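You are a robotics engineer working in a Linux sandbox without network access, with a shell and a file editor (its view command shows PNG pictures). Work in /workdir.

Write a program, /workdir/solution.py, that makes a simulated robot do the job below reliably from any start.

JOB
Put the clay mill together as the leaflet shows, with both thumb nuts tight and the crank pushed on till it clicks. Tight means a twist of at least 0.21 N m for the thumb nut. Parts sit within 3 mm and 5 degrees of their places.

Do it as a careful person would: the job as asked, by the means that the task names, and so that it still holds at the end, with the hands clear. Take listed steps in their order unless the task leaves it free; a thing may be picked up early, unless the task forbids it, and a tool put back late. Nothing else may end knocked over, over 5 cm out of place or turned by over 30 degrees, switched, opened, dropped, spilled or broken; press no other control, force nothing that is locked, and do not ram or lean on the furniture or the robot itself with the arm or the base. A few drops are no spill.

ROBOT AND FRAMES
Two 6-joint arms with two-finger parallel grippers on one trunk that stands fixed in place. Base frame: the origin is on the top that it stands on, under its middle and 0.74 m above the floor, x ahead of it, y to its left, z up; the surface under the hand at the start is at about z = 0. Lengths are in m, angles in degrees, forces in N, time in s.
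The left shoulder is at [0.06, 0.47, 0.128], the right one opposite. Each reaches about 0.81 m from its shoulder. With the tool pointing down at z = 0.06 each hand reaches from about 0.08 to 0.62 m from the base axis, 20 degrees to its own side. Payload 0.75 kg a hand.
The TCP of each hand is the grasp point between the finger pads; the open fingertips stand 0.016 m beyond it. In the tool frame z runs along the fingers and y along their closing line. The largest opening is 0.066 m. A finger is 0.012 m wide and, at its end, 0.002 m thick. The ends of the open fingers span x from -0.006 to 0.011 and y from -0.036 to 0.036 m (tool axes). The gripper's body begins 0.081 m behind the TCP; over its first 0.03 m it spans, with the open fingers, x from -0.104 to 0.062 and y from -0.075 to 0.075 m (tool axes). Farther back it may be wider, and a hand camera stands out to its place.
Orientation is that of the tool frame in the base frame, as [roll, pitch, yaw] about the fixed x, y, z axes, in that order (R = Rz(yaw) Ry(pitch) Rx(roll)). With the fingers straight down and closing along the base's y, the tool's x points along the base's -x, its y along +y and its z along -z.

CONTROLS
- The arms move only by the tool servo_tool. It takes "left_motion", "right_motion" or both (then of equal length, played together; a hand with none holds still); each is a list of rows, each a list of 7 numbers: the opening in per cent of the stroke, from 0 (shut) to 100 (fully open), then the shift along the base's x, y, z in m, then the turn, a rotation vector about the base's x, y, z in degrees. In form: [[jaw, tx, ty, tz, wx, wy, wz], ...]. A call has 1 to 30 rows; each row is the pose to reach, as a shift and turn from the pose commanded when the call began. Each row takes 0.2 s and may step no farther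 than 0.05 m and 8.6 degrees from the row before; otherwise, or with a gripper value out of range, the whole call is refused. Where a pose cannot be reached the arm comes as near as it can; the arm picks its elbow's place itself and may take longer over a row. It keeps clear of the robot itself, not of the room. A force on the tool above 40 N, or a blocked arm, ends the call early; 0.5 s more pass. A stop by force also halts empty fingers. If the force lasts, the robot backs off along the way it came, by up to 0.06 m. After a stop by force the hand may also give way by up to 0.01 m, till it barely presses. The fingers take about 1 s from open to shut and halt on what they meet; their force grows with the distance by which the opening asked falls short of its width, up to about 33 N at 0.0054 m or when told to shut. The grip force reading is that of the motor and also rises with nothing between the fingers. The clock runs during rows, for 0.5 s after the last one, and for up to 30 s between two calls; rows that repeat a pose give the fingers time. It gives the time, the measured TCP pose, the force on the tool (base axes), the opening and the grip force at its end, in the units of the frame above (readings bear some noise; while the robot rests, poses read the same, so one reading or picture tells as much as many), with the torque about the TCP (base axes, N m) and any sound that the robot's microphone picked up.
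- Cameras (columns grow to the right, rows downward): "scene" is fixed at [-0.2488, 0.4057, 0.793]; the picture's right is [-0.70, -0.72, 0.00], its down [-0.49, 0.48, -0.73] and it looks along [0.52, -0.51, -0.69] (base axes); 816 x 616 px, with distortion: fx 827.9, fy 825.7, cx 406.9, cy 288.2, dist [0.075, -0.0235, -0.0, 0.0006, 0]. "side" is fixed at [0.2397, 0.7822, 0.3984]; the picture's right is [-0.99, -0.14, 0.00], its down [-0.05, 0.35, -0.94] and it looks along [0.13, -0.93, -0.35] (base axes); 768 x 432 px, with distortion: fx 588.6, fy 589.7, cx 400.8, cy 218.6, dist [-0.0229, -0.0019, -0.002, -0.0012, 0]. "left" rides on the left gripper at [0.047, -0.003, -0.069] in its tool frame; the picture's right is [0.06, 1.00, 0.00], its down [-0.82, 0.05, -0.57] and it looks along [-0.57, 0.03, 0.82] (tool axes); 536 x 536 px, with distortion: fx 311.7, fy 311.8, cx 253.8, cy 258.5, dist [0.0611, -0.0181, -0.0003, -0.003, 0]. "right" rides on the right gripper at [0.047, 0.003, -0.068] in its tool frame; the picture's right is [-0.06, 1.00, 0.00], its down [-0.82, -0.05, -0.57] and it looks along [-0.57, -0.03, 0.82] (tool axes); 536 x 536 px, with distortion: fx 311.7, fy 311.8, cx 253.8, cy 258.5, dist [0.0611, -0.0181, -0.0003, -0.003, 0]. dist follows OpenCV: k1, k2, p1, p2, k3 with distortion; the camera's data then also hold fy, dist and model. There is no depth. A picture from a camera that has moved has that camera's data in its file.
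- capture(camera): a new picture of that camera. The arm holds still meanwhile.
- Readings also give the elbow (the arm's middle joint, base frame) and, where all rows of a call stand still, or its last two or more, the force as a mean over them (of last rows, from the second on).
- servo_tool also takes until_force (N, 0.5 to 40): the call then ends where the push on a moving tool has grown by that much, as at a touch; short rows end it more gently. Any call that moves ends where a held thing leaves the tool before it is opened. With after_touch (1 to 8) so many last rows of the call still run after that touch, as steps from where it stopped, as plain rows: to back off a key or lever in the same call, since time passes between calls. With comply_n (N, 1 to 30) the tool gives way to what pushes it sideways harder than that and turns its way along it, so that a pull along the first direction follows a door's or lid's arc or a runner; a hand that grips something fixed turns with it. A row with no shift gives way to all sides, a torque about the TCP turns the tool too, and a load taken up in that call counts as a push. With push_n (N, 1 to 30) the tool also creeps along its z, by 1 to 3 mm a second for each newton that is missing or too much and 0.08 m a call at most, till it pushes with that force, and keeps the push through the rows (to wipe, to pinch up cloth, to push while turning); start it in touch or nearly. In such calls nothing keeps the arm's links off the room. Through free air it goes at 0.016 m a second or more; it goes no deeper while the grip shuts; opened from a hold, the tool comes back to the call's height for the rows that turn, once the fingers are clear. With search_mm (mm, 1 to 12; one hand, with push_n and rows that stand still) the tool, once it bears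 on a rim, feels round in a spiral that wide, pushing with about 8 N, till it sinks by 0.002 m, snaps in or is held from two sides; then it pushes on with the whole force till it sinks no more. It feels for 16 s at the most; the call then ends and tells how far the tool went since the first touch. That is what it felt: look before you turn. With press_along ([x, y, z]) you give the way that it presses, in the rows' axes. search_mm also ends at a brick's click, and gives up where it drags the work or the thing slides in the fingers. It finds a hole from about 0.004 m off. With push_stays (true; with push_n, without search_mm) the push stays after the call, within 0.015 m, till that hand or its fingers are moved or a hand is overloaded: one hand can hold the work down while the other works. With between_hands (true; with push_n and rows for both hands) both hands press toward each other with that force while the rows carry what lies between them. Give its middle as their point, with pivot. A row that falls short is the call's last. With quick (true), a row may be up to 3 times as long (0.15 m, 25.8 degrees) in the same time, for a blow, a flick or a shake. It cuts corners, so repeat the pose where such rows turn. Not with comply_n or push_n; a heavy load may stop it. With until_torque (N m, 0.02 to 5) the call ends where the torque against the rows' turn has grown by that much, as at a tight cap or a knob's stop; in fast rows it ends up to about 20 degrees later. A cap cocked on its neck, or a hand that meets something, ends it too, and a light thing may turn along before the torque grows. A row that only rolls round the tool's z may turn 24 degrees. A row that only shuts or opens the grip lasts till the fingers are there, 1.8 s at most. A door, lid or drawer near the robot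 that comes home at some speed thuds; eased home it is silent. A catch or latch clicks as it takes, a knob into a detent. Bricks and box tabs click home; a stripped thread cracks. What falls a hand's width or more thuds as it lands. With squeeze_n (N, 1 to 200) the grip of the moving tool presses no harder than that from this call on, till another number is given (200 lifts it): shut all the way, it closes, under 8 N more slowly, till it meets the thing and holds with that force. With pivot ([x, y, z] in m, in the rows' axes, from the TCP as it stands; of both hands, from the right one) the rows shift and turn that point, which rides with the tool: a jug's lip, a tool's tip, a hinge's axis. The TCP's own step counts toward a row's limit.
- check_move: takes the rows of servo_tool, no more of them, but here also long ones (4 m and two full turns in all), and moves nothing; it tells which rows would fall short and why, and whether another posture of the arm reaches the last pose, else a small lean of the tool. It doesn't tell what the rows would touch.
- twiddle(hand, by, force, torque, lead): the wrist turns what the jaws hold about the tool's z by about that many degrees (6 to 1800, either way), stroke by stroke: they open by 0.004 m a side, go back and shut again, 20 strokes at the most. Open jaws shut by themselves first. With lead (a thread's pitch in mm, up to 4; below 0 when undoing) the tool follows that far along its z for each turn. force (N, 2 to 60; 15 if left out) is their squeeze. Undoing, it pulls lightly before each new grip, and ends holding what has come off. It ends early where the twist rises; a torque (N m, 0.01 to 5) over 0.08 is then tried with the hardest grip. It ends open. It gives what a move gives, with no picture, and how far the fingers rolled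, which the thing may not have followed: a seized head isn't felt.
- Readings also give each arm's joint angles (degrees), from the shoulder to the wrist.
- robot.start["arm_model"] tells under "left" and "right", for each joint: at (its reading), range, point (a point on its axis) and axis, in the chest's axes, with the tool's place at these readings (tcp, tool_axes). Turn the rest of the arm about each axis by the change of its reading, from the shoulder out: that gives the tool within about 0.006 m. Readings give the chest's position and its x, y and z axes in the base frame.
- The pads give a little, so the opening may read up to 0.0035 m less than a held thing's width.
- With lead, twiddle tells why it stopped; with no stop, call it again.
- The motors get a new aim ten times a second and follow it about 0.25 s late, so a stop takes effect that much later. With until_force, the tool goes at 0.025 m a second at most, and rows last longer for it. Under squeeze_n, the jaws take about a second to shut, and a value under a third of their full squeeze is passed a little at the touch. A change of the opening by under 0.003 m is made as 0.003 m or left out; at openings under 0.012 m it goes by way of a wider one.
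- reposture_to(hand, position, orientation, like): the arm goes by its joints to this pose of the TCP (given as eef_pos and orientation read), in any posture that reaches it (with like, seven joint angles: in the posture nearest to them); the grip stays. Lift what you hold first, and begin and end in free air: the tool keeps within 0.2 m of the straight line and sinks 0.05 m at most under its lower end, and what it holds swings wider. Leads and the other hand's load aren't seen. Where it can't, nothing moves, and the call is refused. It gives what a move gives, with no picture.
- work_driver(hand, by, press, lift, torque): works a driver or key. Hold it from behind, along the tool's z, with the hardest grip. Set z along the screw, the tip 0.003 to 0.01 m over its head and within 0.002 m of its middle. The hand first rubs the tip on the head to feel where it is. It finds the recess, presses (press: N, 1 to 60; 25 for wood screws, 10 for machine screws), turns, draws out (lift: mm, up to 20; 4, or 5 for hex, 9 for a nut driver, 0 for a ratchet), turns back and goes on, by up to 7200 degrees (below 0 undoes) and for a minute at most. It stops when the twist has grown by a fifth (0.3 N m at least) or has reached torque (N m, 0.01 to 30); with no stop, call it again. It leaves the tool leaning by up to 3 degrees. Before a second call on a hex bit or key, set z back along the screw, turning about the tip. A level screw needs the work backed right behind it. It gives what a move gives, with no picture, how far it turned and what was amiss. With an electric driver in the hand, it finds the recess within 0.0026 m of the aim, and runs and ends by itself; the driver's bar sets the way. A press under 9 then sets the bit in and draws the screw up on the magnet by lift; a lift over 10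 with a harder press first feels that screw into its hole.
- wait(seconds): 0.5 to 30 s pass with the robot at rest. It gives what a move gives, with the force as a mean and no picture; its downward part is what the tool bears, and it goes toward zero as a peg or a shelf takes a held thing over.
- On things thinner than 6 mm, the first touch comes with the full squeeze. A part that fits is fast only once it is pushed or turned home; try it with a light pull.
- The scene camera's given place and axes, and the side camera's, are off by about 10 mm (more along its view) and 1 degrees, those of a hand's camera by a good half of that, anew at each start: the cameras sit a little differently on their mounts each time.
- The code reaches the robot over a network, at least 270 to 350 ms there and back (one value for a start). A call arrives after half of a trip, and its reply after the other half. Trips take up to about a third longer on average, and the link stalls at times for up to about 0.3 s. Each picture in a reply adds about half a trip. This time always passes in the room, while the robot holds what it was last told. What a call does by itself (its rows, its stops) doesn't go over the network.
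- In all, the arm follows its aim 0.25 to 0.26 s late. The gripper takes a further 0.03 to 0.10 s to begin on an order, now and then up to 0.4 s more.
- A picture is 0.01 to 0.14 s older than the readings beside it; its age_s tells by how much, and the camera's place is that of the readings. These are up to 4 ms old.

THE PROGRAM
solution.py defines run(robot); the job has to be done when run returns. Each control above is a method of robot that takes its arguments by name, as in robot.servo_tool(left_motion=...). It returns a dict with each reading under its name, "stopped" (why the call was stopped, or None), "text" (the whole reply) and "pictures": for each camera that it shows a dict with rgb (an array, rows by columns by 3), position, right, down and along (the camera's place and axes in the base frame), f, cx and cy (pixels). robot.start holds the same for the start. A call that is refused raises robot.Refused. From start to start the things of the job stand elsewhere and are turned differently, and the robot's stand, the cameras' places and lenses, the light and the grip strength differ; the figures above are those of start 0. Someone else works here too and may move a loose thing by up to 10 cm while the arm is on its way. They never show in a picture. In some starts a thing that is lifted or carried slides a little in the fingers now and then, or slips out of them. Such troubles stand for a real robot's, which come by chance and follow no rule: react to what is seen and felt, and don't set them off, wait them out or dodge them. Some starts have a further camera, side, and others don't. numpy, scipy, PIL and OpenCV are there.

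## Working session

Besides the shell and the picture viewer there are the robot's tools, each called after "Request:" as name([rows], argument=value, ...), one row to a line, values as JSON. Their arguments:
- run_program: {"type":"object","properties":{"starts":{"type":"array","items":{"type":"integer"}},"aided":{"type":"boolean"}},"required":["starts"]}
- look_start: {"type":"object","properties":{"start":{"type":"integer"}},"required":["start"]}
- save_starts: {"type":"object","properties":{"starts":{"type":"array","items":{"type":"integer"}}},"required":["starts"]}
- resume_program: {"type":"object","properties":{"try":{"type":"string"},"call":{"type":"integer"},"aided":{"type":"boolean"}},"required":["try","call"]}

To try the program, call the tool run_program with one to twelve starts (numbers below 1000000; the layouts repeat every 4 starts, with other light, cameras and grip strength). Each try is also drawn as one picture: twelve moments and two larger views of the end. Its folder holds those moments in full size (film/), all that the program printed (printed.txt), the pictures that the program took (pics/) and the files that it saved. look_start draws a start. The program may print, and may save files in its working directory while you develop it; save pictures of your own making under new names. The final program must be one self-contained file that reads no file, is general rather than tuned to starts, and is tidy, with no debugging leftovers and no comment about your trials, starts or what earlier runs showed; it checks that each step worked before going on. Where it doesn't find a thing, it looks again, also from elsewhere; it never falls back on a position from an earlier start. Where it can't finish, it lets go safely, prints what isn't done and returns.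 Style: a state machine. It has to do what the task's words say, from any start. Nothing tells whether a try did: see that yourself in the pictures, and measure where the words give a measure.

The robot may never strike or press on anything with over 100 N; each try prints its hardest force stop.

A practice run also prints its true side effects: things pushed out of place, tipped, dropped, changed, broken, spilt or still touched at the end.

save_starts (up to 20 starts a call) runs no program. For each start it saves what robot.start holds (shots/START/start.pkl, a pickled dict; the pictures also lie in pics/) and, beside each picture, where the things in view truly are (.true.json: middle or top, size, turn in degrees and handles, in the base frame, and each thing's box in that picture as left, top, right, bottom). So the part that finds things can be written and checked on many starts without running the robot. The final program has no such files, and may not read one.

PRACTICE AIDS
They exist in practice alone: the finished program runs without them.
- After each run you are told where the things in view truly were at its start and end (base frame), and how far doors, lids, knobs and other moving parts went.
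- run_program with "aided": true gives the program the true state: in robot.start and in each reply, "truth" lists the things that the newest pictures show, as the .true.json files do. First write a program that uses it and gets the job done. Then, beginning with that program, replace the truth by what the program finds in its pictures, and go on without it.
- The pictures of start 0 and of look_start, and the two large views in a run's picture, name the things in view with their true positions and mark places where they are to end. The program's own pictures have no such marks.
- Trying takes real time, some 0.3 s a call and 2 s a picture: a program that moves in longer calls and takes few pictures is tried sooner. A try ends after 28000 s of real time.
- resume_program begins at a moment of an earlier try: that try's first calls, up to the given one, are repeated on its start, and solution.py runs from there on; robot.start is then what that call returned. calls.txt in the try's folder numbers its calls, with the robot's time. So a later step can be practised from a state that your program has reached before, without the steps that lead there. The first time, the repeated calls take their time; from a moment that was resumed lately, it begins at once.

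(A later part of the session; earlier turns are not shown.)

```bash
cd /workdir; cat src/a_geom.py src/b_models.py
```

```text
import copy
from collections import Counter
from enum import Enum

import cv2
import numpy as np
from scipy.optimize import least_squares
from scipy.spatial import ConvexHull
from scipy.spatial.transform import Rotation

cv2.setNumThreads(1)


# ---------------------------------------------------------------------------
# Poses: 4 x 4 matrices, lengths in mm, angles in degrees
# ---------------------------------------------------------------------------

def turn(vector):
    return Rotation.from_rotvec(np.array(vector, float), degrees=True).as_matrix()


def turn_of(matrix):
    return Rotation.from_matrix(matrix[:3, :3]).as_rotvec(degrees=True)


def pose(place=(0, 0, 0), rotation=None):
    out = np.eye(4)
    out[:3, 3] = place
    if rotation is not None:
        out[:3, :3] = rotation
    return out


def shift(x=0.0, y=0.0, z=0.0):
    return pose((x, y, z))


def spin(x=0.0, y=0.0, z=0.0):
    return pose(rotation=turn((x, y, z)))


def inverse(frame):
    return pose(-frame[:3, :3].T @ frame[:3, 3], frame[:3, :3].T)


def apply(frame, points):
    return np.asarray(points, float) @ frame[:3, :3].T + frame[:3, 3]


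def nudged(frame, step):
    """The frame shifted by step[:3] and turned about its origin by step[3:]."""
    return pose(frame[:3, 3] + step[:3], turn(step[3:]) @ frame[:3, :3])


def difference(frame, reference):
    """The step that nudges the reference onto the frame."""
    return np.r_[frame[:3, 3] - reference[:3, 3], turn_of(frame[:3, :3] @ reference[:3, :3].T)]


def between(start, end, stride, swing):
    """Even steps from start (left out) to end, none longer than stride or swing."""
    step = difference(end, start)
    count = max(1, int(np.ceil(max(length(step[:3]) / stride, length(step[3:]) / swing))))
    return [nudged(start, step * (k + 1) / count) for k in range(count)]


def length(vector):
    return float(np.linalg.norm(vector))


def unit(vectors):
    vectors = np.asarray(vectors, float)
    return vectors / (np.linalg.norm(vectors, axis=-1, keepdims=True) + 1e-12)


def yaw_of(frame):
    return np.degrees(np.arctan2(frame[1, 0], frame[0, 0]))


def wrapped(angle, period=360.0):
    return (angle + period / 2) % period - period / 2


HERE, UP = np.eye(4), np.array([0, 0, 1.0])
ALONG_Y = spin(x=-90)
DOWN = spin(y=180)


# ---------------------------------------------------------------------------
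# Shapes: sampled edges to match in pictures, convex hulls to hide and to avoid
# ---------------------------------------------------------------------------

PAINTS = ["teal", "steel", "brass", "white", "orange", "black", "red", "finger"]
CORNER, FLANK, HOLE = range(3)


class Hull:
    """A convex body given by its corners."""

    def __init__(self, corners, paint, inset):
        self.corners, self.paint, self.inset = np.array(corners, float), paint, inset
        planes = np.unique(ConvexHull(self.corners).equations.round(5), axis=0)
        self.normals, self.offsets = planes[:, :3], -planes[:, 3]
        self.centre = self.corners.mean(0)
        self.reach = np.linalg.norm(self.corners - self.centre, axis=1).max()


class Shape:
    """A rigid thing as short pieces of edge and as a union of convex hulls."""

    def __init__(self):
        self.rows, self.hulls = [], []

    def edge(self, start, end, face_a, face_b, paint, radius=0.0, kind=CORNER):
        """A straight edge between two faces, rounded by the radius."""
        start, end = np.array(start, float), np.array(end, float)
        span = length(end - start)
        count = max(1, int(round(span)))
        face_a, face_b = unit(face_a), unit(face_b)
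        core = -radius * (face_a + face_b) / (1 + face_a @ face_b)
        rest = [*unit(end - start), *face_a, *face_b, radius, span / count, PAINTS.index(paint), kind]
        self.rows += [[*(start + (end - start) * (k + 0.5) / count + core), *rest] for k in range(count)]

    def arc(self, frame, radius, paint, cap, span=(0, 360), hollow=False, rounding=0.0):
        """A rim round the frame's z axis; its flat face looks along cap * z."""
        count = max(6, int(np.radians(span[1] - span[0]) * radius * 1.3))
        angles = np.radians(np.linspace(span[0], span[1], count + 1))
        points = apply(frame, radius * np.c_[np.cos(angles), np.sin(angles), 0 * angles])
            wall = ((a + b) / 2 - frame[:3, 3]) * (-1 if hollow else 1)
            self.edge(a, b, cap * frame[:3, 2], wall, paint, rounding, HOLE if hollow else CORNER)

    def hull(self, corners, paint, rounding=0.0):
        self.hulls.append(Hull(corners, paint, 0.3 + 0.45 * rounding))

    def block(self, low, high, paint, rounding=0.0):
        """A box without edges to match."""
        xs, ys, zs = zip(low, high)
        self.hull([(x, y, z) for x in xs for y in ys for z in zs], paint, rounding)

    def box(self, low, high, paint, rounding=0.0, foot=True):
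        self.block(low, high, paint, rounding)
        (x0, y0, z0), (x1, y1, z1) = np.minimum(low, high), np.maximum(low, high)
        outline = [(x0, y0), (x1, y0), (x1, y1), (x0, y1)]
        walls, up = [(0, -1, 0), (1, 0, 0), (0, 1, 0), (-1, 0, 0)], np.array([0, 0, 1.0])
        for k in range(4):
            a, b = outline[k], outline[(k + 1) % 4]
            a0, b0, a1, b1 = np.array([(*a, z0), (*b, z0), (*a, z1), (*b, z1)], float)
            trim = unit(b1 - a1) * rounding
            self.edge(a1 + trim, b1 - trim, up, walls[k], paint, rounding)
            self.edge(a0 + up * rounding, a1 - up * rounding, walls[k - 1], walls[k], paint, rounding)
            if foot:
                self.edge(a0 + trim, b0 - trim, -up, walls[k], paint, rounding)

    def rod(self, frame, radius, low, high, paint, rims=(True, True), rounding=0.0):
        """A cylinder round the frame's z axis."""
        ring = [(radius * np.cos(a), radius * np.sin(a)) for a in np.arange(16) * np.pi / 8]
        self.hull(apply(frame, [(*point, z) for point in ring for z in (low, high)]), paint, rounding)
        span = high - low - 2 * rounding
        count = max(1, int(span))
        for z in low + rounding + span * (np.arange(count) + 0.5) / count:
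            for side in (1, -1):
                self.rows.append([*apply(frame, (0, 0, z)), *(side * frame[:3, 2]), *[0] * 6,
                                  radius, 1.0, PAINTS.index(paint), FLANK])
        for drawn, z, cap in zip(rims, (low, high), (-1, 1)):
            if drawn:
                self.arc(frame @ shift(z=z), radius, paint, cap, rounding=rounding)

    def finish(self):
        rows = np.array(self.rows, float).reshape(-1, 16)
        self.core, self.along = rows[:, 0:3], rows[:, 3:6]
        self.face_a, self.face_b = rows[:, 6:9], rows[:, 9:12]
        self.radius, self.span = rows[:, 12], rows[:, 13]
        self.paint, self.kind = rows[:, 14].astype(int), rows[:, 15].astype(int)
        self.rank = (np.arange(len(rows)) * 0.41421356) % 1
        self.corners = np.vstack([hull.corners for hull in self.hulls])
        self.middle = (self.corners.min(0) + self.corners.max(0)) / 2
        self.reach = np.linalg.norm(self.corners - self.middle, axis=1).max()
        return self

    def outline(self, eye):
        """The edge pieces that face the eye: index, point, outward way, and whether it is a contour."""
        sight = unit(eye - self.core)
        front_a = np.sum(self.face_a * sight, 1) > 0
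        front_b = np.sum(self.face_b * sight, 1) > 0
        middle = unit(self.face_a + self.face_b)
        across = unit(np.cross(self.along, sight))
        across[np.sum(across * middle, 1) < 0] *= -1
        contour = (front_a != front_b) | (self.kind == FLANK)
        points = self.core + self.radius[:, None] * np.where(contour[:, None], across, middle)
        index = np.flatnonzero(contour | (front_a & front_b))
        return index, points[index], across[index], contour[index]

    def hides(self, eye, points, grown=0.0):
        """Which points lie behind this shape as seen from the eye."""
        hidden = np.zeros(len(points), bool)
        rays = points - eye
        squares = np.sum(rays * rays, 1)

        def passing(centre, reach):
            nearest = np.clip(rays @ (centre - eye) / squares, 0, 1)
            return np.linalg.norm(eye + rays * nearest[:, None] - centre, axis=1) < reach + grown

        if not passing(self.middle, self.reach).any():
            return hidden
        for hull in self.hulls:
            near = np.flatnonzero(~hidden & passing(hull.centre, hull.reach))
            if len(near):
                rate = rays[near] @ hull.normals.T
                rate[np.abs(rate) < 1e-9] = 1e-9
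                share = (hull.offsets - hull.inset + grown - hull.normals @ eye) / rate
                hidden[near] = np.where(rate < 0, share, 0).max(1).clip(0) < np.where(rate > 0, share, 1).min(1).clip(None, 1)
        return hidden

    def gap(self, points, limit):
        """How near the points come to this shape (no more than the limit)."""
        points = points[np.linalg.norm(points - self.middle, axis=1) < self.reach + limit]
        for hull in self.hulls if len(points) else ():
            near = points[np.linalg.norm(points - hull.centre, axis=1) < hull.reach + limit]
            if len(near):
                limit = min(limit, (near @ hull.normals.T - hull.offsets).max(1).min())
        return limit


# ---------------------------------------------------------------------------
# The mill's parts and the hand. In the frame's axes x leads from the feed side
# through the rollers, y along them away from the crank, z up from the table.
# ---------------------------------------------------------------------------

PLATE = np.array([64.7, 94.9, 12.1])
TOWER_Y, POST_X, POST_TOP, SILL = 82.0, 22.0, 142.9, 50.0
STUD_TOP, PIN_TOP = 164.0, 153.6
PEG_X, PEG_Y, PEG_TOP, PEG_PIN_TOP = -47.0, 42.0, 84.3, 93.1
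DRIVE_Z, TOP_Z, SHAFT_END = 72.0, 110.0, -119.0
FINGERTIP = np.array([3.5, 0.0, 16.0])
WIDEST = 65.9


def frame_shape():
    shape = Shape()
    shape.box(PLATE * (-1, -1, 0), PLATE, "teal", 2.5)
    for side in (1, -1):
        y = side * TOWER_Y
        shape.block((-30.9, y - 7.8, 12), (30.9, y + 7.8, SILL), "teal", 1.0)
        for end, top in ((-1, STUD_TOP), (1, PIN_TOP)):
            x = end * POST_X
            shape.arc(shift(end * 52, y, 14.6), 4.5, "steel", 1)
            shape.box((x - 8.9, y - 7.8, SILL), (x + 8.9, y + 7.8, POST_TOP), "teal", 1.0, foot=False)
            shape.rod(shift(x, y), 3.9, POST_TOP, top, "steel", (False, True), 1.0)
            for face in (1, -1):
                corner = (x + end * 8.9, y + face * 7.8)
                shape.edge((*corner, 12), (*corner, SILL), (end, 0, 0), (0, face, 0), "teal", 1.0)
        for face in (1, -1):
            shape.edge((-13, y + face * 7.8, SILL), (13, y + face * 7.8, SILL), (0, 0, 1), (0, face, 0), "teal", 1.0)
        shape.rod(shift(PEG_X, side * PEG_Y), 8.8, 12, PEG_TOP, "teal", (False, True), 0.7)
        shape.rod(shift(PEG_X, side * PEG_Y), 3.0, PEG_TOP, PEG_PIN_TOP, "steel", (False, True), 0.6)
    return shape.finish()


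def bearing_shape(paint, height, groove_below, groove_above):
    """An H seen from above: a web between the posts and four flanges beside them."""
    shape = Shape()
    long, wide, web, slot, groove = 17.9, 13.5, 12.6, 8.5, 5.3
    faces = ((0, -1, groove * groove_below), (height, 1, groove * groove_above))
    shape.block((-web, -wide, faces[0][2]), (web, wide, height - faces[1][2]), paint)
    for end in (1, -1):
        shape.block((end * groove if groove_below or groove_above else 0, -wide, 0), (end * web, wide, height), paint)
        for z, up, radius in faces:
            shape.edge((end * web, -slot, z), (end * web, slot, z), (0, 0, up), (end, 0, 0), paint)
            if radius:
                shape.edge((end * radius, -wide, z), (end * radius, wide, z), (0, 0, up), (-end, 0, 0), paint)
            elif end > 0:
                shape.block((-web, -wide, z), (web, wide, z - up * 8), paint)
        for side in (1, -1):
            x, outer, inner = end * long, side * wide, side * slot
            shape.block((end * 11, inner, 0), (x, outer, height), paint)
            shape.edge((x, outer, 0), (x, outer, height), (end, 0, 0), (0, side, 0), paint)
            shape.edge((x, inner, 0), (x, inner, height), (end, 0, 0), (0, -side, 0), paint)
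            for z, up, radius in faces:
                shape.edge((end * radius, outer, z), (x, outer, z), (0, 0, up), (0, side, 0), paint)
                shape.edge((x, inner, z), (x, outer, z), (0, 0, up), (end, 0, 0), paint)
                shape.edge((end * web, inner, z), (x, inner, z), (0, 0, up), (0, -side, 0), paint)
    for side in (1, -1):
        for (z, up, radius), span in zip(faces, ((180, 360), (0, 180))):
            if radius:
                shape.arc(shift(0, side * wide, z) @ ALONG_Y, radius, paint, side, span, hollow=True)
    return shape.finish()


def bar_shape():
    shape = Shape()
    shape.box((-34, -11, 0), (34, 11, 12), "steel", 0.3)
    for end in (1, -1):
        for z, cap in ((0, -1), (12, 1)):
            shape.arc(shift(end * POST_X, 0, z), 4.2, "steel", cap, hollow=True)
    return shape.finish()


def nut_shape():
    shape = Shape()
    shape.rod(HERE, 14, 0, 14, "black", rounding=1.0)
    for z, cap in ((0, -1), (14, 1)):
        shape.arc(shift(z=z), 4.2, "black", cap, hollow=True)
    return shape.finish()


def roller_shape(paint, driven):
    shape = Shape()
    shape.rod(ALONG_Y, 18, -67, 67, paint, rounding=1.2)
    shape.rod(ALONG_Y, 4.9, 67, 96.8, "steel", (False, True), 0.6)
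    shape.rod(ALONG_Y, 4.9, -104 if driven else -96.8, -67, "steel", (True, False), 0.6)
    if driven:
        shape.rod(ALONG_Y, 3.7, SHAFT_END, -104, "steel", (True, False), 0.8)
    return shape.finish()


def guide_shape():
    """Its thin edges mirror the table, so it shows as a sheet: its upper face."""
    shape = Shape()
    shape.hull([(x * half, y, z) for x in (1, -1) for y in (60, -60) for half, z in ((21, 0), (26.6, 3))], "steel")
    for side in (1, -1):
        shape.box((-26.8, side * 60, 0), (26.8, side * 63, 18), "steel", foot=False)
        shape.arc(shift(0, side * PEG_Y, 3), 3.5, "steel", 1, hollow=True)
        shape.edge((side * 26.6, -60, 3), (side * 26.6, 60, 3), (0, 0, 1), (0.3 * side, 0, -1), "steel")
    return shape.finish()


def crank_shape():
    """The origin is the mouth of the hub's hole; the arm leads along x, the handle along -y."""
    shape = Shape()
    shape.rod(ALONG_Y, 10, -16, 0, "black", (False, True), 0.5)
    shape.arc(ALONG_Y, 4.0, "black", 1, hollow=True)
    shape.rod(shift(46) @ ALONG_Y, 9.7, -62.3, -24, "red", (True, False), 5.0)
    shape.block((0, -24, -9.8), (46, -16, 9.8), "red", 1.0)
    for x, span in ((0, (90, 270)), (46, (-90, 90))):
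        shape.rod(shift(x) @ ALONG_Y, 9.8, -24, -16, "red", (False, False), 1.0)
        for y, face in ((-24, -1), (-16, 1)):
            shape.arc(shift(x, y) @ ALONG_Y, 9.8, "red", face, span, rounding=1.0)
    for y, face in ((-24, -1), (-16, 1)):
        for up in (1, -1):
            shape.edge((0, y, up * 9.8), (46, y, up * 9.8), (0, face, 0), (0, 0, up), "red", 1.0)
    return shape.finish()


def finger_shape(side):
    """One finger of the shut hand, in tool axes."""
    shape = Shape()
    far_tip, near_tip = np.array([-1.7, 0, 16.0]), np.array([8.65, 0, 16.0])
    far_root, near_back = np.array([-23.6, side * 6.0, -44]), np.array([15.9, side * 15.7, -20])
    shape.edge(far_tip, near_tip, (0, -side, 0), (-0.5, 0, 1), "finger")
    shape.edge(far_tip + 0.05 * (far_root - far_tip), far_root, (0, -side, 0), (-1, side, 0), "finger")
    shape.edge(near_tip + 0.05 * (near_back - near_tip), near_back, (1, -side, 0), (-1, side, 0), "finger")
    blade = [(-15, 16, -20), (15.9, 3, -20), (18, 23, -36), (-26, 27, -50), (-26, 6.5, -50), (21, 6, -50), (21, 27, -50)]
    shape.hull([far_tip, near_tip, *(np.array(blade) * (1, side, 1))], "finger")
    shape.rod(shift(19.5, 0, -41.5) @ ALONG_Y, 10, *sorted((side * 5.5, side * 27)), "finger", (False, False))
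    shape.block((-24, side * 6, -70), (22, side * 27, -50), "finger")
    shape.rows = [row for row in shape.rows if row[-1] != FLANK]
    return shape.finish()


def block_shape(low, high):
    shape = Shape()
    shape.block(low, high, "black")
    return shape.finish()


def skin(low, high, step):
    """Points all over a box's faces."""
    axes = [np.linspace(a, b, 2 + int(abs(b - a) / step)) for a, b in zip(low, high)]
    points = np.stack(np.meshgrid(*axes), -1).reshape(-1, 3)
    return points[((points == low) | (points == high)).any(1)]


def finger_skin():
    sections = [(16, -1.7, 8.7, 0, 1.5), (-20, -15, 16, 3, 16), (-34, -20, 27, 5, 24), (-46, -27, 30, 6, 27), (-68, -22, 22, 6, 27)]
    table = np.array(sections[::-1], float)
    rings = []
    for z in np.linspace(16, -68, 22):
        x0, x1, y0, y1 = [np.interp(z, table[:, 0], table[:, k]) for k in range(1, 5)]
        rings += [(x, y, z) for x in np.linspace(x0, x1, 2 + int((x1 - x0) / 6)) for y in (y0, (y0 + y1) / 2, y1)]
    return np.array(rings)


FRAME = frame_shape()
FINGERS = {side: finger_shape(side) for side in (1, -1)}
FINGER_SKIN = finger_skin()
PALM_SKIN = np.vstack([skin((-21, -75, -92), (21, 75, -69), 7), skin((21, -8, -94), (62, 8, -73), 7),
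                       skin((-104, -22, -150), (-50, 22, -104), 11), skin((-32, -30, -190), (32, 30, -92), 16)])


def hand_points(opening):
    """Points all over the hand, in tool axes."""
    finger = FINGER_SKIN + (0, opening / 2, 0)
    return np.vstack([finger, finger * (1, -1, 1), PALM_SKIN])


def fingers_at(tool, opening):
    return [(FINGERS[side], tool @ shift(y=side * opening / 2)) for side in FINGERS]
```

```bash
cd /workdir; cat src/c_vision.py
```

```text
# ---------------------------------------------------------------------------
# Pictures, and fitting a shape's pose to what they show
# ---------------------------------------------------------------------------

def ramp(values, zero, one):
    return np.clip((values - zero) / (one - zero), 0, 1)


def camera_of(shot):
    axes = Rotation.from_matrix(np.array([shot["right"], shot["down"], shot["along"]], float).T)
    return pose(np.array(shot["position"]) * 1000, axes.as_matrix())


def colour_logs(rgb):
    """Redness, blueness and lightness of each pixel, as logarithms."""
    logs = np.log(cv2.GaussianBlur(rgb.astype(np.float32), (0, 0), 0.9) + 8)
    return np.dstack([logs[..., 0] - logs[..., 1], logs[..., 2] - logs[..., 1], logs[..., 1]])


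def table_colour(shots):
    """The commonest warm colour in the pictures' near halves: it sets the white balance."""
    logs = np.vstack([colour_logs(shot["rgb"])[:int(shot["cy"]) - 40:3, ::3].reshape(-1, 3) for shot in shots])
    logs = logs[(logs[:, 2] > 4.1) & (logs[:, 0] - logs[:, 1] > 0.2)]
    colour = np.median(logs, 0)
    for _ in range(3):
        colour = np.median(logs[np.linalg.norm(logs[:, :2] - colour[:2], axis=1) < 0.12], 0)
    return colour.astype(np.float32)


def table_tones(logs):
    """The table's own colour all over a picture, as sun, lamps and shade tint it."""
    small = cv2.resize(logs, None, fx=0.25, fy=0.25, interpolation=cv2.INTER_AREA)
    red, blue, light = cv2.split(small)
    weight = wooden = (ramp(np.abs(blue - red - 0.2 * light), 0.16, 0.1) * ramp(np.abs(red + blue), 0.25, 0.15)
                       * ramp(light, -1.0, -0.7))
    for _ in range(4):
        tones = cv2.GaussianBlur(small * weight[..., None], (0, 0), 7) / (cv2.GaussianBlur(weight, (0, 0), 7)[..., None] + 0.01)
        red, blue, light = cv2.split(small - tones)
        weight = wooden * np.exp(-((blue - red) / 0.09) ** 2 - ((blue + red) / 0.12) ** 2 - (light / 0.35) ** 2)
    return cv2.resize(tones, logs.shape[1::-1])


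class Picture:
    """A hand camera's picture, with the camera's pose and what stands in front of it."""

    def __init__(self, shot, wood, camera, fingers):
        self.rgb = cv2.GaussianBlur(shot["rgb"].astype(np.float32), (0, 0), 0.6)
        self.logs = colour_logs(shot["rgb"]) - wood
        self.contrasts = self.logs - table_tones(self.logs)
        self.size = np.array(self.rgb.shape[1::-1])
        self.focal = np.array([shot["f"], shot.get("fy", shot["f"])])
        self.centre = np.array([shot["cx"], shot["cy"]])
        self.bend = np.array(shot.get("dist", np.zeros(5)), float)
        self.camera, self.fingers = camera, fingers
        self.maps = {}

    def in_axes(self, frame):
        """The same picture, with all poses told in this frame's axes."""
        moved, back = copy.copy(self), inverse(frame)
        moved.camera, moved.fingers = back @ self.camera, [(shape, back @ place) for shape, place in self.fingers]
        return moved

    def project(self, points):
        seen = apply(inverse(self.camera), points)
        flat = seen[:, :2] / np.maximum(seen[:, 2:], 1)
        square = np.minimum(np.sum(flat * flat, 1, keepdims=True), 2.0)
        k1, k2, p1, p2, _ = self.bend
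        u, v = np.clip(flat[:, :1], -1.5, 1.5), np.clip(flat[:, 1:], -1.5, 1.5)
        skew = np.c_[2 * p1 * u * v + p2 * (square + 2 * u * u), p1 * (square + 2 * v * v) + 2 * p2 * u * v]
        return (flat * (1 + k1 * square + k2 * square ** 2) + skew) * self.focal + self.centre

    def rays(self, pixels):
        flat = (np.reshape(pixels, (-1, 1, 2)) - self.centre) / self.focal
        flat = cv2.undistortPoints(flat, np.eye(3), self.bend).reshape(-1, 2)
        return unit(np.c_[flat, np.ones(len(flat))] @ self.camera[:3, :3].T)

    def at_height(self, pixels, height):
        """Where the pixels' rays meet a level plane."""
        rays, eye = self.rays(pixels), self.camera[:3, 3]
        return eye + rays * ((height - eye[2]) / np.minimum(rays[:, 2:], -0.02))

    def inside(self, points, border=5):
        pixels = self.project(points)
        ahead = apply(inverse(self.camera), points)[:, 2] > 15
        return ahead & (pixels > border).all(1) & (pixels < self.size - 1 - border).all(1)

    def hidden(self, points, blockers):
        """Which points lie behind the fingers or the other shapes."""
        hidden = np.zeros(len(points), bool)
        for things, grown in ((self.fingers, 1.0), (blockers, 0.5)):
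            for shape, place in things:
                back = inverse(place)
                hidden |= shape.hides(apply(back, self.camera[:3, 3]), apply(back, points), grown)
        return hidden

    def finger_mask(self):
        if "mask" not in self.maps:
            grid = np.stack(np.meshgrid(*[np.arange(3.5, side + 4, 8) for side in self.size]), -1)
            far = self.camera[:3, 3] + 400 * self.rays(grid)
            coarse = self.hidden(far, ()).reshape(grid.shape[:2]).astype(np.float32)
            self.maps["mask"] = cv2.resize(coarse, None, fx=8, fy=8)[:self.size[1], :self.size[0]] > 0.3
        return self.maps["mask"]

    def paint(self, name):
        """How much each pixel looks like this paint, from 0 to 1."""
        if name not in self.maps:
            self.maps[name] = paint_map(name, self.rgb, self.logs, self.contrasts).astype(np.float32)
        return self.maps[name]


def paint_map(name, rgb, logs, contrasts):
    """Colours are told relative to the table's, so the light and the camera's cast drop out."""
    red, blue, light = cv2.split(logs)
    if name == "teal":
        return ramp(red, -0.27, -0.42)
    if name == "red":
        return ramp(red, 0.15, 0.4) * ramp(red + 1.5 * blue, 0.15, 0.35)
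    if name == "wood":
        return ramp(np.hypot(red, blue), 0.16, 0.1) * ramp(light, -1.1, -0.9)
    if name == "finger":
        return ramp(light, -0.4, -0.8)
    cool = blue - red - 0.15 * np.maximum(light, -0.4) - 0.3 * np.maximum(light - 0.15, 0)
    if name in ("orange", "brass"):
        hue = ramp(red + 0.3 * blue + 0.6 * np.maximum(light - 0.1, 0), -0.02, 0.06)
        if name == "orange":
            return ramp(cool, -0.07, -0.17) * hue * ramp(red + 1.5 * blue, 0.3, 0.1)
        glare = ramp(rgb[..., 1], 215, 235) * ramp(rgb[..., 1] - rgb[..., 2], 22, 40) * ramp(rgb[..., 0] - rgb[..., 1], 24, 14)
        return np.maximum(ramp(blue, -0.08, -0.22) * (1 - hue * ramp(red + 0.1 * blue, -0.12, -0.04)), 0.8 * glare)
    grey = ramp(cool, 0.05, 0.14) * ramp(red, -0.4, -0.29)
    if name == "black":
        return np.maximum(grey * ramp(light, 0.05, -0.2), ramp(light, -0.8, -1.1) * ramp(np.hypot(red, blue), 0.4, 0.25))
    paler = contrasts[..., 1] - contrasts[..., 0] + 0.5 * np.maximum(contrasts[..., 2] - 0.1, 0)
    pale = np.maximum(ramp(cool, 0.1, 0.18), ramp(paler, 0.05, 0.13))
    return pale * ramp(red + 0.3 * np.maximum(light, 0), -0.4, -0.29) * ramp(light, -0.8, -0.5)


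def silhouette(picture, shape, place, paints, corner, size):
    """A mask of the shape's bodies of these paints, in a window of the picture."""
    mask = np.zeros((size[1], size[0]), np.uint8)
    hulls = [hull for hull in shape.hulls if hull.paint in paints]
    pixels = picture.project(apply(place, np.vstack([hull.corners for hull in hulls]))) - corner
    pixels = np.round(np.clip(pixels, -2000, 2000) * 8).astype(np.int32)
    for part in np.split(pixels, np.cumsum([len(hull.corners) for hull in hulls])[:-1]):
        cv2.fillConvexPoly(mask, cv2.convexHull(part), 1, shift=3)
    return mask


def sample(image, pixels):
    return cv2.remap(image, pixels.astype(np.float32), None, cv2.INTER_LINEAR, borderMode=cv2.BORDER_REPLICATE)


class Edges:
    """The pieces of a shape's edges that a picture ought to show."""

    def __init__(self, picture, shape, place, blockers, spacing=3.0):
        eye = apply(inverse(place), picture.camera[:3, 3])
        index, points, across, contour = shape.outline(eye)
        world = apply(place, points)
        pixels = picture.project(world)
        along = (picture.project(world + 0.2 * shape.along[index] @ place[:3, :3].T) - pixels) * 5
        keep = np.flatnonzero(shape.rank[index] * spacing < np.linalg.norm(along, axis=1) * shape.span[index])
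        keep = keep[~shape.hides(eye, points[keep])]
        self.possible = max(1, len(keep))
        keep = keep[picture.inside(world[keep])]
        keep = keep[~picture.hidden(world[keep], blockers)]
        self.points, self.pixels, self.paint = points[keep], pixels[keep], shape.paint[index[keep]]
        self.along = unit(along[keep])
        self.normal = np.c_[-self.along[:, 1], self.along[:, 0]]
        outward = picture.project(world[keep] + 0.2 * across[keep] @ place[:3, :3].T) - self.pixels
        self.normal[np.sum(outward * self.normal, 1) < 0] *= -1
        beside = self.points + across[keep] * np.linalg.norm(self.points - eye, axis=1, keepdims=True) / 130
        self.outer = contour[keep] & ~shape.hides(eye, eye + 6 * (beside - eye))

    def match(self, picture, reach):
        """For each piece: how far along its normal the likeliest edge lies, and how much it counts."""
        steps = np.arange(-reach - 3, reach + 3.01, 0.5)
        line = self.pixels[:, None] + steps[None, :, None] * self.normal[:, None]
        profile = sum(sample(picture.rgb, line + k * self.along[:, None]) for k in (-1.3, 0, 1.3)) / 3
        tint = np.zeros(line.shape[:2], np.float32)
        for paint in np.unique(self.paint):
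            tint[self.paint == paint] = sample(picture.paint(PAINTS[paint]), line[self.paint == paint])
        slope = profile[:, 7:-5] - profile[:, 5:-7]
        mean = slope.mean(2, keepdims=True)
        strength = np.sqrt(mean[..., 0] ** 2 + 6 * np.mean((slope - mean) ** 2, 2))
        contrast = strength / np.sqrt(profile[:, 6:-6].mean(2) + 20)
        within, beyond = np.maximum(tint[:, 1:-11], tint[:, 3:-9]), tint[:, 11:-1]
        fitting = np.where(self.outer[:, None], 0.1 + 0.25 * within + 0.65 * np.clip(within - beyond, 0, 1),
                           0.15 + 0.45 * np.maximum(within, beyond))
        worth = ramp(contrast, 0.12, 0.6) * fitting
        steps = steps[6:-6]
        peak = np.zeros(strength.shape, bool)
        peak[:, 1:-1] = (strength[:, 1:-1] >= strength[:, 2:]) & (strength[:, 1:-1] > strength[:, :-2])
        score = peak * worth * (1 + 0.15 * np.minimum(contrast, 3)) * np.exp(-0.5 * (steps / (0.6 * reach)) ** 2)
        rows, best = np.arange(len(score)), np.clip(score.argmax(1), 1, len(steps) - 2)
        before, top, after = (strength[rows, best + k] for k in (-1, 0, 1))
        offset = steps[best] + np.clip(0.25 * (before - after) / np.minimum(before - 2 * top + after, -1e-6), -0.5, 0.5)
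        return offset, worth[rows, best] * peak[rows, best]


class Fit:
    """A fitted pose, how much of the outline in view was found, and how much of the outline is in view."""

    def __init__(self, place, support=0.0, shown=0.0):
        self.place, self.support, self.shown = place, support, shown


def refine(picture, shape, start, spread, blockers=(), reaches=(8, 5, 3, 3), expected=None):
    """Draws the pose onto the picture's edges; it is expected within the spread (6 numbers)."""
    place, expected = start, start if expected is None else expected
    prior = np.diag(1 / np.array(spread, float) ** 2)
    for reach in reaches:
        edges = Edges(picture, shape, place, blockers)
        if len(edges.points) < 8:
            return Fit(start)
        offset, worth = edges.match(picture, reach)
        world = apply(place, edges.points)
        pull = np.stack([np.sum((picture.project(world + 0.01 * axis) - edges.pixels) * edges.normal, 1)
                         for axis in np.eye(3)], 1) * 100
        jacobian = np.c_[pull, np.radians(np.cross(world - place[:3, 3], pull))]
        step, drift = np.zeros(6), difference(expected, place)
        for tolerance in (0.5 * reach, 0.3 * reach, 0.2 * reach):
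            weight = worth / (1 + ((offset - jacobian @ step) / tolerance) ** 2) ** 2
            information = jacobian.T @ (jacobian * weight[:, None])
            step = np.linalg.solve(information + prior, jacobian.T @ (weight * offset) + prior @ drift)
        place = nudged(place, step)
    found = np.minimum(worth / 0.6, 1) * ramp(np.abs(offset - jacobian @ step), 1.6, 0.7)
    share = np.where(edges.outer, 1.0, 0.3)
    return Fit(place, float(found @ share / share.sum()), len(edges.points) / edges.possible)


def seek(picture, shape, start, spread, blockers=(), reaches=(8, 5, 3, 3), axes=HERE):
    """Like refine, with the spread along these axes; where the outline fits badly it starts anew from poses round about."""
    back = inverse(axes)
    picture, start, blockers = picture.in_axes(axes), back @ start, [(other, back @ place) for other, place in blockers]
    best = refine(picture, shape, start, spread, blockers, reaches)
    steps = [size * spread[k] * np.eye(6)[k] for k in range(6) if spread[k] >= 1.5 for size in (-2.4, -1.2, 1.2, 2.4)]

    def merit(fit):
        return fit.support * min(1, fit.shown / max(best.shown, 0.01))

    while best.support < 0.8:
        other = max((refine(picture, shape, nudged(best.place, step), spread, blockers, reaches, start) for step in steps), key=merit)
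        if merit(other) < best.support + 0.05:
            break
        best = other
    return Fit(axes @ best.place, best.support, best.shown)


def best_shift(picture, shape, place, paints, tint, reach):
    """Slides the silhouette over a paint map: how well it covers the paint at best, and the pose there."""
    pixels = picture.project(apply(place, shape.corners))
    low, high = np.floor(pixels.min(0)).astype(int) - 8, np.ceil(pixels.max(0)).astype(int) + 8
    low, high = np.maximum(low, -60), np.minimum(high, picture.size + 60)
    if (high - low < 20).any():
        return -1.0, place
    mask = silhouette(picture, shape, place, paints, low, high - low)
    if mask.sum() < 20:
        return -1.0, place
    ring = cv2.dilate(mask, np.ones((13, 13), np.uint8)) - cv2.dilate(mask, np.ones((3, 3), np.uint8))
    kernel = (mask / mask.sum() - 0.8 * ring / max(1, ring.sum())).astype(np.float32)
    window = cv2.warpAffine(tint, np.c_[np.eye(2), reach - low], tuple(int(n) for n in high - low + 2 * reach),
                            flags=cv2.INTER_NEAREST, borderValue=0.3)
    _, score, _, spot = cv2.minMaxLoc(cv2.matchTemplate(window, kernel, cv2.TM_CCORR))
    middle = apply(place, [shape.middle])
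    moved = picture.at_height(picture.project(middle) + spot - reach, middle[0, 2]) - middle
    return score, shift(*moved[0]) @ place


def stands_free(picture, shape, place):
    """How much of what shows round a shape is table or frame, as it is round a part but not round a picture or a toy."""
    mask = silhouette(picture, shape, place, PAINTS, np.zeros(2), picture.size)
    ring = cv2.dilate(mask, np.ones((21, 21), np.uint8)) > cv2.dilate(mask, np.ones((7, 7), np.uint8))
    ring &= ~picture.finger_mask()
    return float(np.maximum(picture.paint("wood"), picture.paint("teal"))[ring].mean()) if ring.any() else 0.0


def paint_cover(picture, paints):
    """The paints' map, undecided where the fingers cover the view."""
    key = tuple(paints)
    if key not in picture.maps:
        picture.maps[key] = np.where(picture.finger_mask(), np.float32(0.3), np.max([picture.paint(paint) for paint in paints], 0))
    return picture.maps[key]


def seeds_of(picture, tint, height, least, stride):
    """Places on a level plane where patches of paint of at least this area (mm2) show."""
    solid = cv2.morphologyEx((tint > 0.5).astype(np.uint8), cv2.MORPH_OPEN, np.ones((3, 3), np.uint8))
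    count, labels = cv2.connectedComponents(solid)
    rows, columns = (2 * axis for axis in np.nonzero(solid[::2, ::2]))
    if not len(rows):
        return []
    points = picture.at_height(np.c_[columns, rows].astype(float), height)
    areas = (2 * np.linalg.norm(points - picture.camera[:3, 3], axis=1) / picture.focal[0]) ** 2
    cells = np.c_[labels[rows, columns], np.zeros((len(rows), 2))]
    for label in range(1, count):
        mine = cells[:, 0] == label
        if mine.any():
            low, extent = points[mine, :2].min(0), np.ptp(points[mine, :2], axis=0) + 1e-6
            cells[mine, 1:] = np.floor((points[mine, :2] - low) / extent * np.ceil(extent / stride))
    _, groups = np.unique(cells, axis=0, return_inverse=True)
    groups = groups.ravel()
    return [points[groups == k].mean(0) for k in np.flatnonzero(np.bincount(groups, areas) > least)]


def match_lying(picture, shape, lying, paints, tint, seed, period, reach):
    """The best few poses of a shape that lies like this near the seed, turned any way about the vertical."""
    middle = apply(lying, shape.middle)
    found = []
    for yaw in np.arange(0, period, 15.0):
        place = shift(seed[0], seed[1]) @ spin(z=yaw) @ shift(-middle[0], -middle[1]) @ lying
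        found.append(best_shift(picture, shape, place, paints, tint, reach))
    found.sort(key=lambda match: -match[0])
    return [best_shift(picture, shape, place, paints, tint, 8) for _, place in found[:3]]
```

```bash
cd /workdir; cat src/d_arm.py src/e_hand.py
```

```text
# ---------------------------------------------------------------------------
# The arms: kinematics, and what their readings and cameras are off by
# ---------------------------------------------------------------------------

UPPER_ARM, FOREARM, WRIST = np.array([59.4, 0.0, 300.0]), 300.0, 199.7
JOINT_LOW, JOINT_HIGH = np.array([-170, -100, 20, -170, 10, -171]), np.array([170, 68, 170, 170, 123, 171])


def forward(shoulder, joints):
    return (shift(*shoulder) @ spin(z=joints[0]) @ spin(y=joints[1]) @ shift(*UPPER_ARM) @ spin(y=joints[2])
            @ shift(z=FOREARM) @ spin(z=joints[3]) @ spin(y=joints[4]) @ spin(z=joints[5]) @ shift(z=WRIST))


def joints_for(shoulder, tool):
    """Elbow up; beyond its reach the arm comes out straight, which the joint limits rule out."""
    wrist = tool[:3, 3] - WRIST * tool[:3, 2] - shoulder
    upper, span = length(UPPER_ARM), length(wrist)
    lean = np.degrees(np.arctan2(length(wrist[:2]), wrist[2]))
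    at_shoulder, at_wrist = (np.degrees(np.arccos(np.clip((a * a + span * span - b * b) / (2 * a * span), -1, 1)))
                             for a, b in ((upper, FOREARM), (FOREARM, upper)))
    waist = np.degrees(np.arctan2(wrist[1], wrist[0]))
    lift = lean - at_shoulder - np.degrees(np.arctan2(UPPER_ARM[0], UPPER_ARM[2]))
    rest = inverse(spin(z=waist) @ spin(y=lean + at_wrist)) @ tool
    roll, pitch = np.degrees(np.arctan2(rest[1, 2], rest[0, 2])), np.degrees(np.arccos(np.clip(rest[2, 2], -1, 1)))
    twist = yaw_of(inverse(spin(z=roll) @ spin(y=pitch)) @ rest)
    return np.array([waist, lift, lean + at_wrist - lift, roll, pitch, twist])


def reading_of(reply, side):
    angles = Rotation.from_euler("xyz", reply[side + "_orientation"], degrees=True)
    return pose(np.array(reply[side + "_eef_pos"]) * 1000, angles.as_matrix())


class Kinematics:
    """Turns an arm's readings into true poses and back."""

    ERROR_SPREAD = np.array([2.5] * 6 + [3.0, 3.0, 1.5])

    def __init__(self, start, side):
        chest = pose(np.array(start["chest position"]) * 1000, np.array(start["chest axes"]).T)
        self.shoulder = apply(chest, np.array(start["arm_model"][side]["point"][1]) * 1000)
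        self.mount = inverse(reading_of(start, side)) @ camera_of(start["pictures"][side])
        self.errors = np.zeros(9)

    def true(self, reading, errors=None):
        errors = self.errors if errors is None else errors
        return forward(self.shoulder + errors[6:], joints_for(self.shoulder, reading) + errors[:6])

    def joints(self, tool):
        return joints_for(self.shoulder + self.errors[6:], tool) - self.errors[:6]

    def reading(self, tool):
        return forward(self.shoulder, self.joints(tool))

    def reaches(self, tool, spare=0.0):
        joints = self.joints(tool)
        return bool(np.all(joints > JOINT_LOW + (0, 0, 10 + spare, 0, 0, 0)) and np.all(joints < JOINT_HIGH))


def fit_mount(kinematics, wood, shots):
    """Finds the camera's true place on the hand from how it sees the two fingers; shots are (picture, opening)."""
    told, mount = kinematics.mount, kinematics.mount
    prior = np.diag(1 / np.array([5, 5, 5, 0.4, 0.4, 0.4]) ** 2)
    pictures = [Picture(shot, wood, mount, ()) for shot, _ in shots]
    for reach in (40, 30, 20, 12, 6, 3, 3):
        rows, offsets, weights = [], [], []
        for picture, (_, opening) in zip(pictures, shots):
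            picture.camera = mount
            for shape, place in fingers_at(HERE, opening):
                edges = Edges(picture, shape, place, ())
                edges.outer[:] = True
                offset, worth = edges.match(picture, reach)
                world = apply(place, edges.points)
                pull = np.stack([np.sum((picture.project(world - 0.01 * axis) - edges.pixels) * edges.normal, 1)
                                 for axis in np.eye(3)], 1) * 100
                rows.append(np.c_[pull, np.radians(np.cross(world - mount[:3, 3], pull))])
                offsets.append(offset)
                weights.append(worth * (worth > 0.4))
        jacobian, offset, worth = np.vstack(rows), np.concatenate(offsets), np.concatenate(weights)
        step = np.zeros(6)
        for tolerance in (reach, 0.4 * reach, 0.2 * reach):
            weight = 0.3 * worth / (1 + ((offset - jacobian @ step) / tolerance) ** 2) ** 2
            step = np.linalg.solve(jacobian.T @ (jacobian * weight[:, None]) + prior,
                                   jacobian.T @ (weight * offset) + prior @ difference(told, mount))
        mount = nudged(mount, step)
    return mount


def calibrate(arms, sightings, frame):
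    """Fits both arms' errors and the frame's place to sightings: (side, reading, frame as the camera saw it)."""
    sides = list(arms)
    middle = shift(z=70)
    mounts = [arms[side].mount for side in sides]

    def unpack(values):
        return (values[:18].reshape(2, 9), [nudged(mount, step) for mount, step in zip(mounts, values[18:30].reshape(2, 6))],
                nudged(frame, np.r_[values[30:32], 0, 0, 0, values[32]]))

    def misses(values):
        errors, moved, place = unpack(values)
        return np.array([difference(arms[side].true(reading, errors[sides.index(side)]) @ moved[sides.index(side)]
                                    @ seen @ middle, place @ middle) for side, reading, seen in sightings])

    def residuals(values):
        spread = np.r_[Kinematics.ERROR_SPREAD, Kinematics.ERROR_SPREAD, ([0.5] * 3 + [0.25] * 3) * 2, 99, 99, 99]
        scaled = misses(values) / [0.7, 0.7, 0.7, 0.2, 0.2, 0.2]
        return np.r_[(scaled / (1 + (scaled / 3) ** 2) ** 0.25).ravel(), values / spread]

    values = least_squares(residuals, np.r_[arms[sides[0]].errors, arms[sides[1]].errors, np.zeros(15)], max_nfev=12).x
    return unpack(values)


class Setback(Exception):
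    """A step didn't work out; the job goes on from a safe state."""


class Hand(Kinematics):
    """One arm with its gripper and camera. All poses going in and out are true poses."""

    def __init__(self, robot, side):
        super().__init__(robot.start, side)
        self.robot, self.side, self.told = robot, side, self.mount
        self.wood = table_colour([robot.start["pictures"][side]])
        self.sign = 1 if side == "left" else -1
        self.jaw, self.clicked = 100.0, False
        self.note(robot.start)

    def note(self, reply):
        self.reply = reply
        self.read = reading_of(reply, self.side)
        self.opening = reply[self.side + "_gripper_width"] * 1000
        self.force = np.array(reply[self.side + "_contact_force"], float)
        self.twist = reply[self.side + "_wrist_torque"][2]
        self.clicked |= any(sound in str(reply.get("heard")) for sound in ("snap", "click"))
        return reply

    @property
    def tool(self):
        return self.true(self.read)

    def call(self, control, **arguments):
        try:
            return self.note(getattr(self.robot, control)(**arguments))
        except self.robot.Refused as refusal:
            raise Setback(f"{control} was refused: {refusal}")

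    def rest(self, seconds=0.5):
        return self.call("wait", seconds=seconds)

    def rows(self, readings, base):
        steps = [difference(reading, base) for reading in readings]
        return {self.side + "_motion": [[self.jaw, *map(float, step[:3] / 1000), *map(float, step[3:])] for step in steps]}

    def play(self, tools, **options):
        """Runs through the poses, one a row, as steps from where the hand stands. False if it was cut short."""
        base, readings = self.read, [self.reading(tool) for tool in tools]
        while readings:
            count = next((k for k, reading in enumerate(readings[:30]) if length(difference(reading, base)[3:]) > 150), 30)
            batch, readings = readings[:count], readings[count:]
            reply = self.call("servo_tool", **self.rows(batch, base), **options)
            if reply["stopped"] or "out of reach" in reply["text"]:
                return False
            base = batch[-1]
        return True

    def must(self, played):
        if not played:
            raise Setback(f"the {self.side} arm stopped on its way: {self.reply['stopped'] or 'out of reach'}")

    def can_follow(self, waypoints):
        """Asks the robot whether it can go through these poses."""
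        tools = [tool for a, b in zip([self.tool] + waypoints, waypoints) for tool in between(a, b, 150, 45)]
        try:
            reply = self.robot.check_move(**self.rows([self.reading(tool) for tool in tools], self.read))
        except self.robot.Refused:
            return False
        return self.side + " hand would fall short" not in reply

    def glide(self, waypoints, stride=22.0, swing=6.0, **options):
        """Straight legs through the waypoints, easing off at each."""
        tools = []
        for start, end in zip([self.tool] + waypoints, waypoints):
            leg = between(start, end, stride, swing)
            slow_start = between(start, leg[0], stride / 2, swing / 2)
            slow_end = between(leg[-2], end, stride / 2, swing / 2) if len(leg) > 1 else []
            tools += slow_start + leg[1:-1] + slow_end + [end]
        return self.play(tools + [tools[-1]], **options)

    def move(self, goal, stride=22.0, tolerance=4.0):
        """Goes straight to the goal, and once more if the soft joints left the hand well off it."""
        for _ in range(2):
            self.must(self.glide([goal], stride))
            if length(difference(goal, self.tool)[:3]) < tolerance:
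                return

    def is_at(self, goal, tolerance, slack, up=UP):
        """Whether the hand is at the goal: within the tolerance across the way up, within the slack along it."""
        miss = difference(goal, self.tool)
        along = miss[:3] @ up
        return length(miss[:3] - along * up) < tolerance and abs(along) < slack and length(miss[3:]) < 0.2 + tolerance

    def settle(self, goal, tolerance, slack, up=UP, tries=4):
        """Brings the hand onto the goal. Small, dying circles keep the joints' friction from holding it short."""
        for attempt in range(tries):
            patience = 1 + 0.25 * attempt
            if self.is_at(goal, patience * tolerance, patience * slack, up):
                return
            lead = between(self.tool, goal, 6, 3)[:-1]
            self.must(self.play(lead + wobble(goal, np.linspace(3.5, 0.3, 14), up) + [goal] * 2))

    def grip(self, opening, **options):
        """Opens or shuts the fingers to this width without moving the arm."""
        self.jaw = float(np.clip(100 * opening / WIDEST, 0, 100))
        return self.play([self.tool] * 3, **options)

    def shot(self):
        shot = self.robot.capture(camera=self.side)["pictures"][self.side]
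        self.read = camera_of(shot) @ inverse(self.told)
        return shot

    def picture(self, shot, reading, opening):
        tool = self.true(reading)
        return Picture(shot, self.wood, tool @ self.mount, fingers_at(tool, opening))

    def look(self):
        return self.picture(self.shot(), self.read, self.opening)


def wobble(centre, radii, up=UP):
    """Poses that circle the centre at right angles to the way up, a quarter turn a row."""
    first = unit(np.cross(up, (0.3, 0.9, 0.1) if abs(up[1]) < 0.7 else (0, 0, 1)))
    ways = (first, np.cross(up, first), -first, -np.cross(up, first))
    return [shift(*(radius * ways[k % 4])) @ centre for k, radius in enumerate(radii)]


def clearance(points, obstacles, limit):
    """How near the points come to the table or to any of the (shape, pose) obstacles, up to the limit."""
    middle = points.mean(0)
    reach = np.linalg.norm(points - middle, axis=1).max()
    for shape, place in obstacles:
        if length(apply(place, shape.middle) - middle) < reach + shape.reach + limit:
            limit = shape.gap(apply(inverse(place), points), limit)
    return limit


def at_height(hand, tool, height):
    """Waypoints that take the tool up to the height, drawn toward the shoulder where it is out of reach."""
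    ways, inward = [], unit((hand.shoulder - tool[:3, 3]) * (1, 1, 0))
    while tool[2, 3] < height - 0.5:
        higher = shift(z=min(10, height - tool[2, 3])) @ tool
        if not hand.reaches(higher, 2):
            ways.append(tool)
            higher = next((shift(*(k * inward)) @ higher for k in range(4, 60, 4)
                           if hand.reaches(shift(*(k * inward)) @ higher, 2)), None)
            if higher is None:
                return None
        tool = higher
    return ways[:1] + [tool]


def route(hand, goal, points, obstacles, margin=14.0):
    """Waypoints up, across and down to the goal that keep the hand's points clear; None if there are none."""
    start = hand.tool
    ends = min(clearance(apply(tool, points), obstacles, margin) for tool in (start, goal))
    for height in np.arange(min(start[2, 3], goal[2, 3]), 330, 20):
        rise, fall = at_height(hand, start, height), at_height(hand, goal, height)
        if rise is None or fall is None:
            return None
        for ways in crossings(hand, rise[-1], fall[-1]):
            waypoints = [start] + rise + ways + fall[::-1] + [goal]
            across = range(len(rise), len(rise) + len(ways) + 1)
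            if all(leg_is_clear(hand, a, b, points, obstacles, margin if k in across else min(ends, 5) - 1.5, k < len(rise))
                   for k, (a, b) in enumerate(zip(waypoints, waypoints[1:]))):
                return [b for a, b in zip(waypoints, waypoints[1:]) if length(difference(b, a)) > 0.5] or [goal]
    return None


def crossings(hand, start, end):
    """Ways from start to end: straight, as the joints turn (the wrist's range may ask for it), or bowed away from the trunk."""
    first, last = hand.joints(start), hand.joints(end)
    yield []
    for bow in (0, 60, 120):
        yield [shift(x=bow) @ forward(hand.shoulder + hand.errors[6:], hand.errors[:6] + first + share * (last - first))
               for share in (1 / 3, 2 / 3)]


def leg_is_clear(hand, start, end, points, obstacles, margin, leaving):
    twist = hand.joints(start)[5]
    for tool in between(start, end, 12, 8):
        last, twist = twist, hand.joints(tool)[5]
        placed = apply(tool, points)
        if (abs(twist - last) > 60 or not (leaving or hand.reaches(tool, -6))
                or min(placed[:, 2].min() + 2, clearance(placed, obstacles, margin + 1)) < margin):
            return False
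    return True
```

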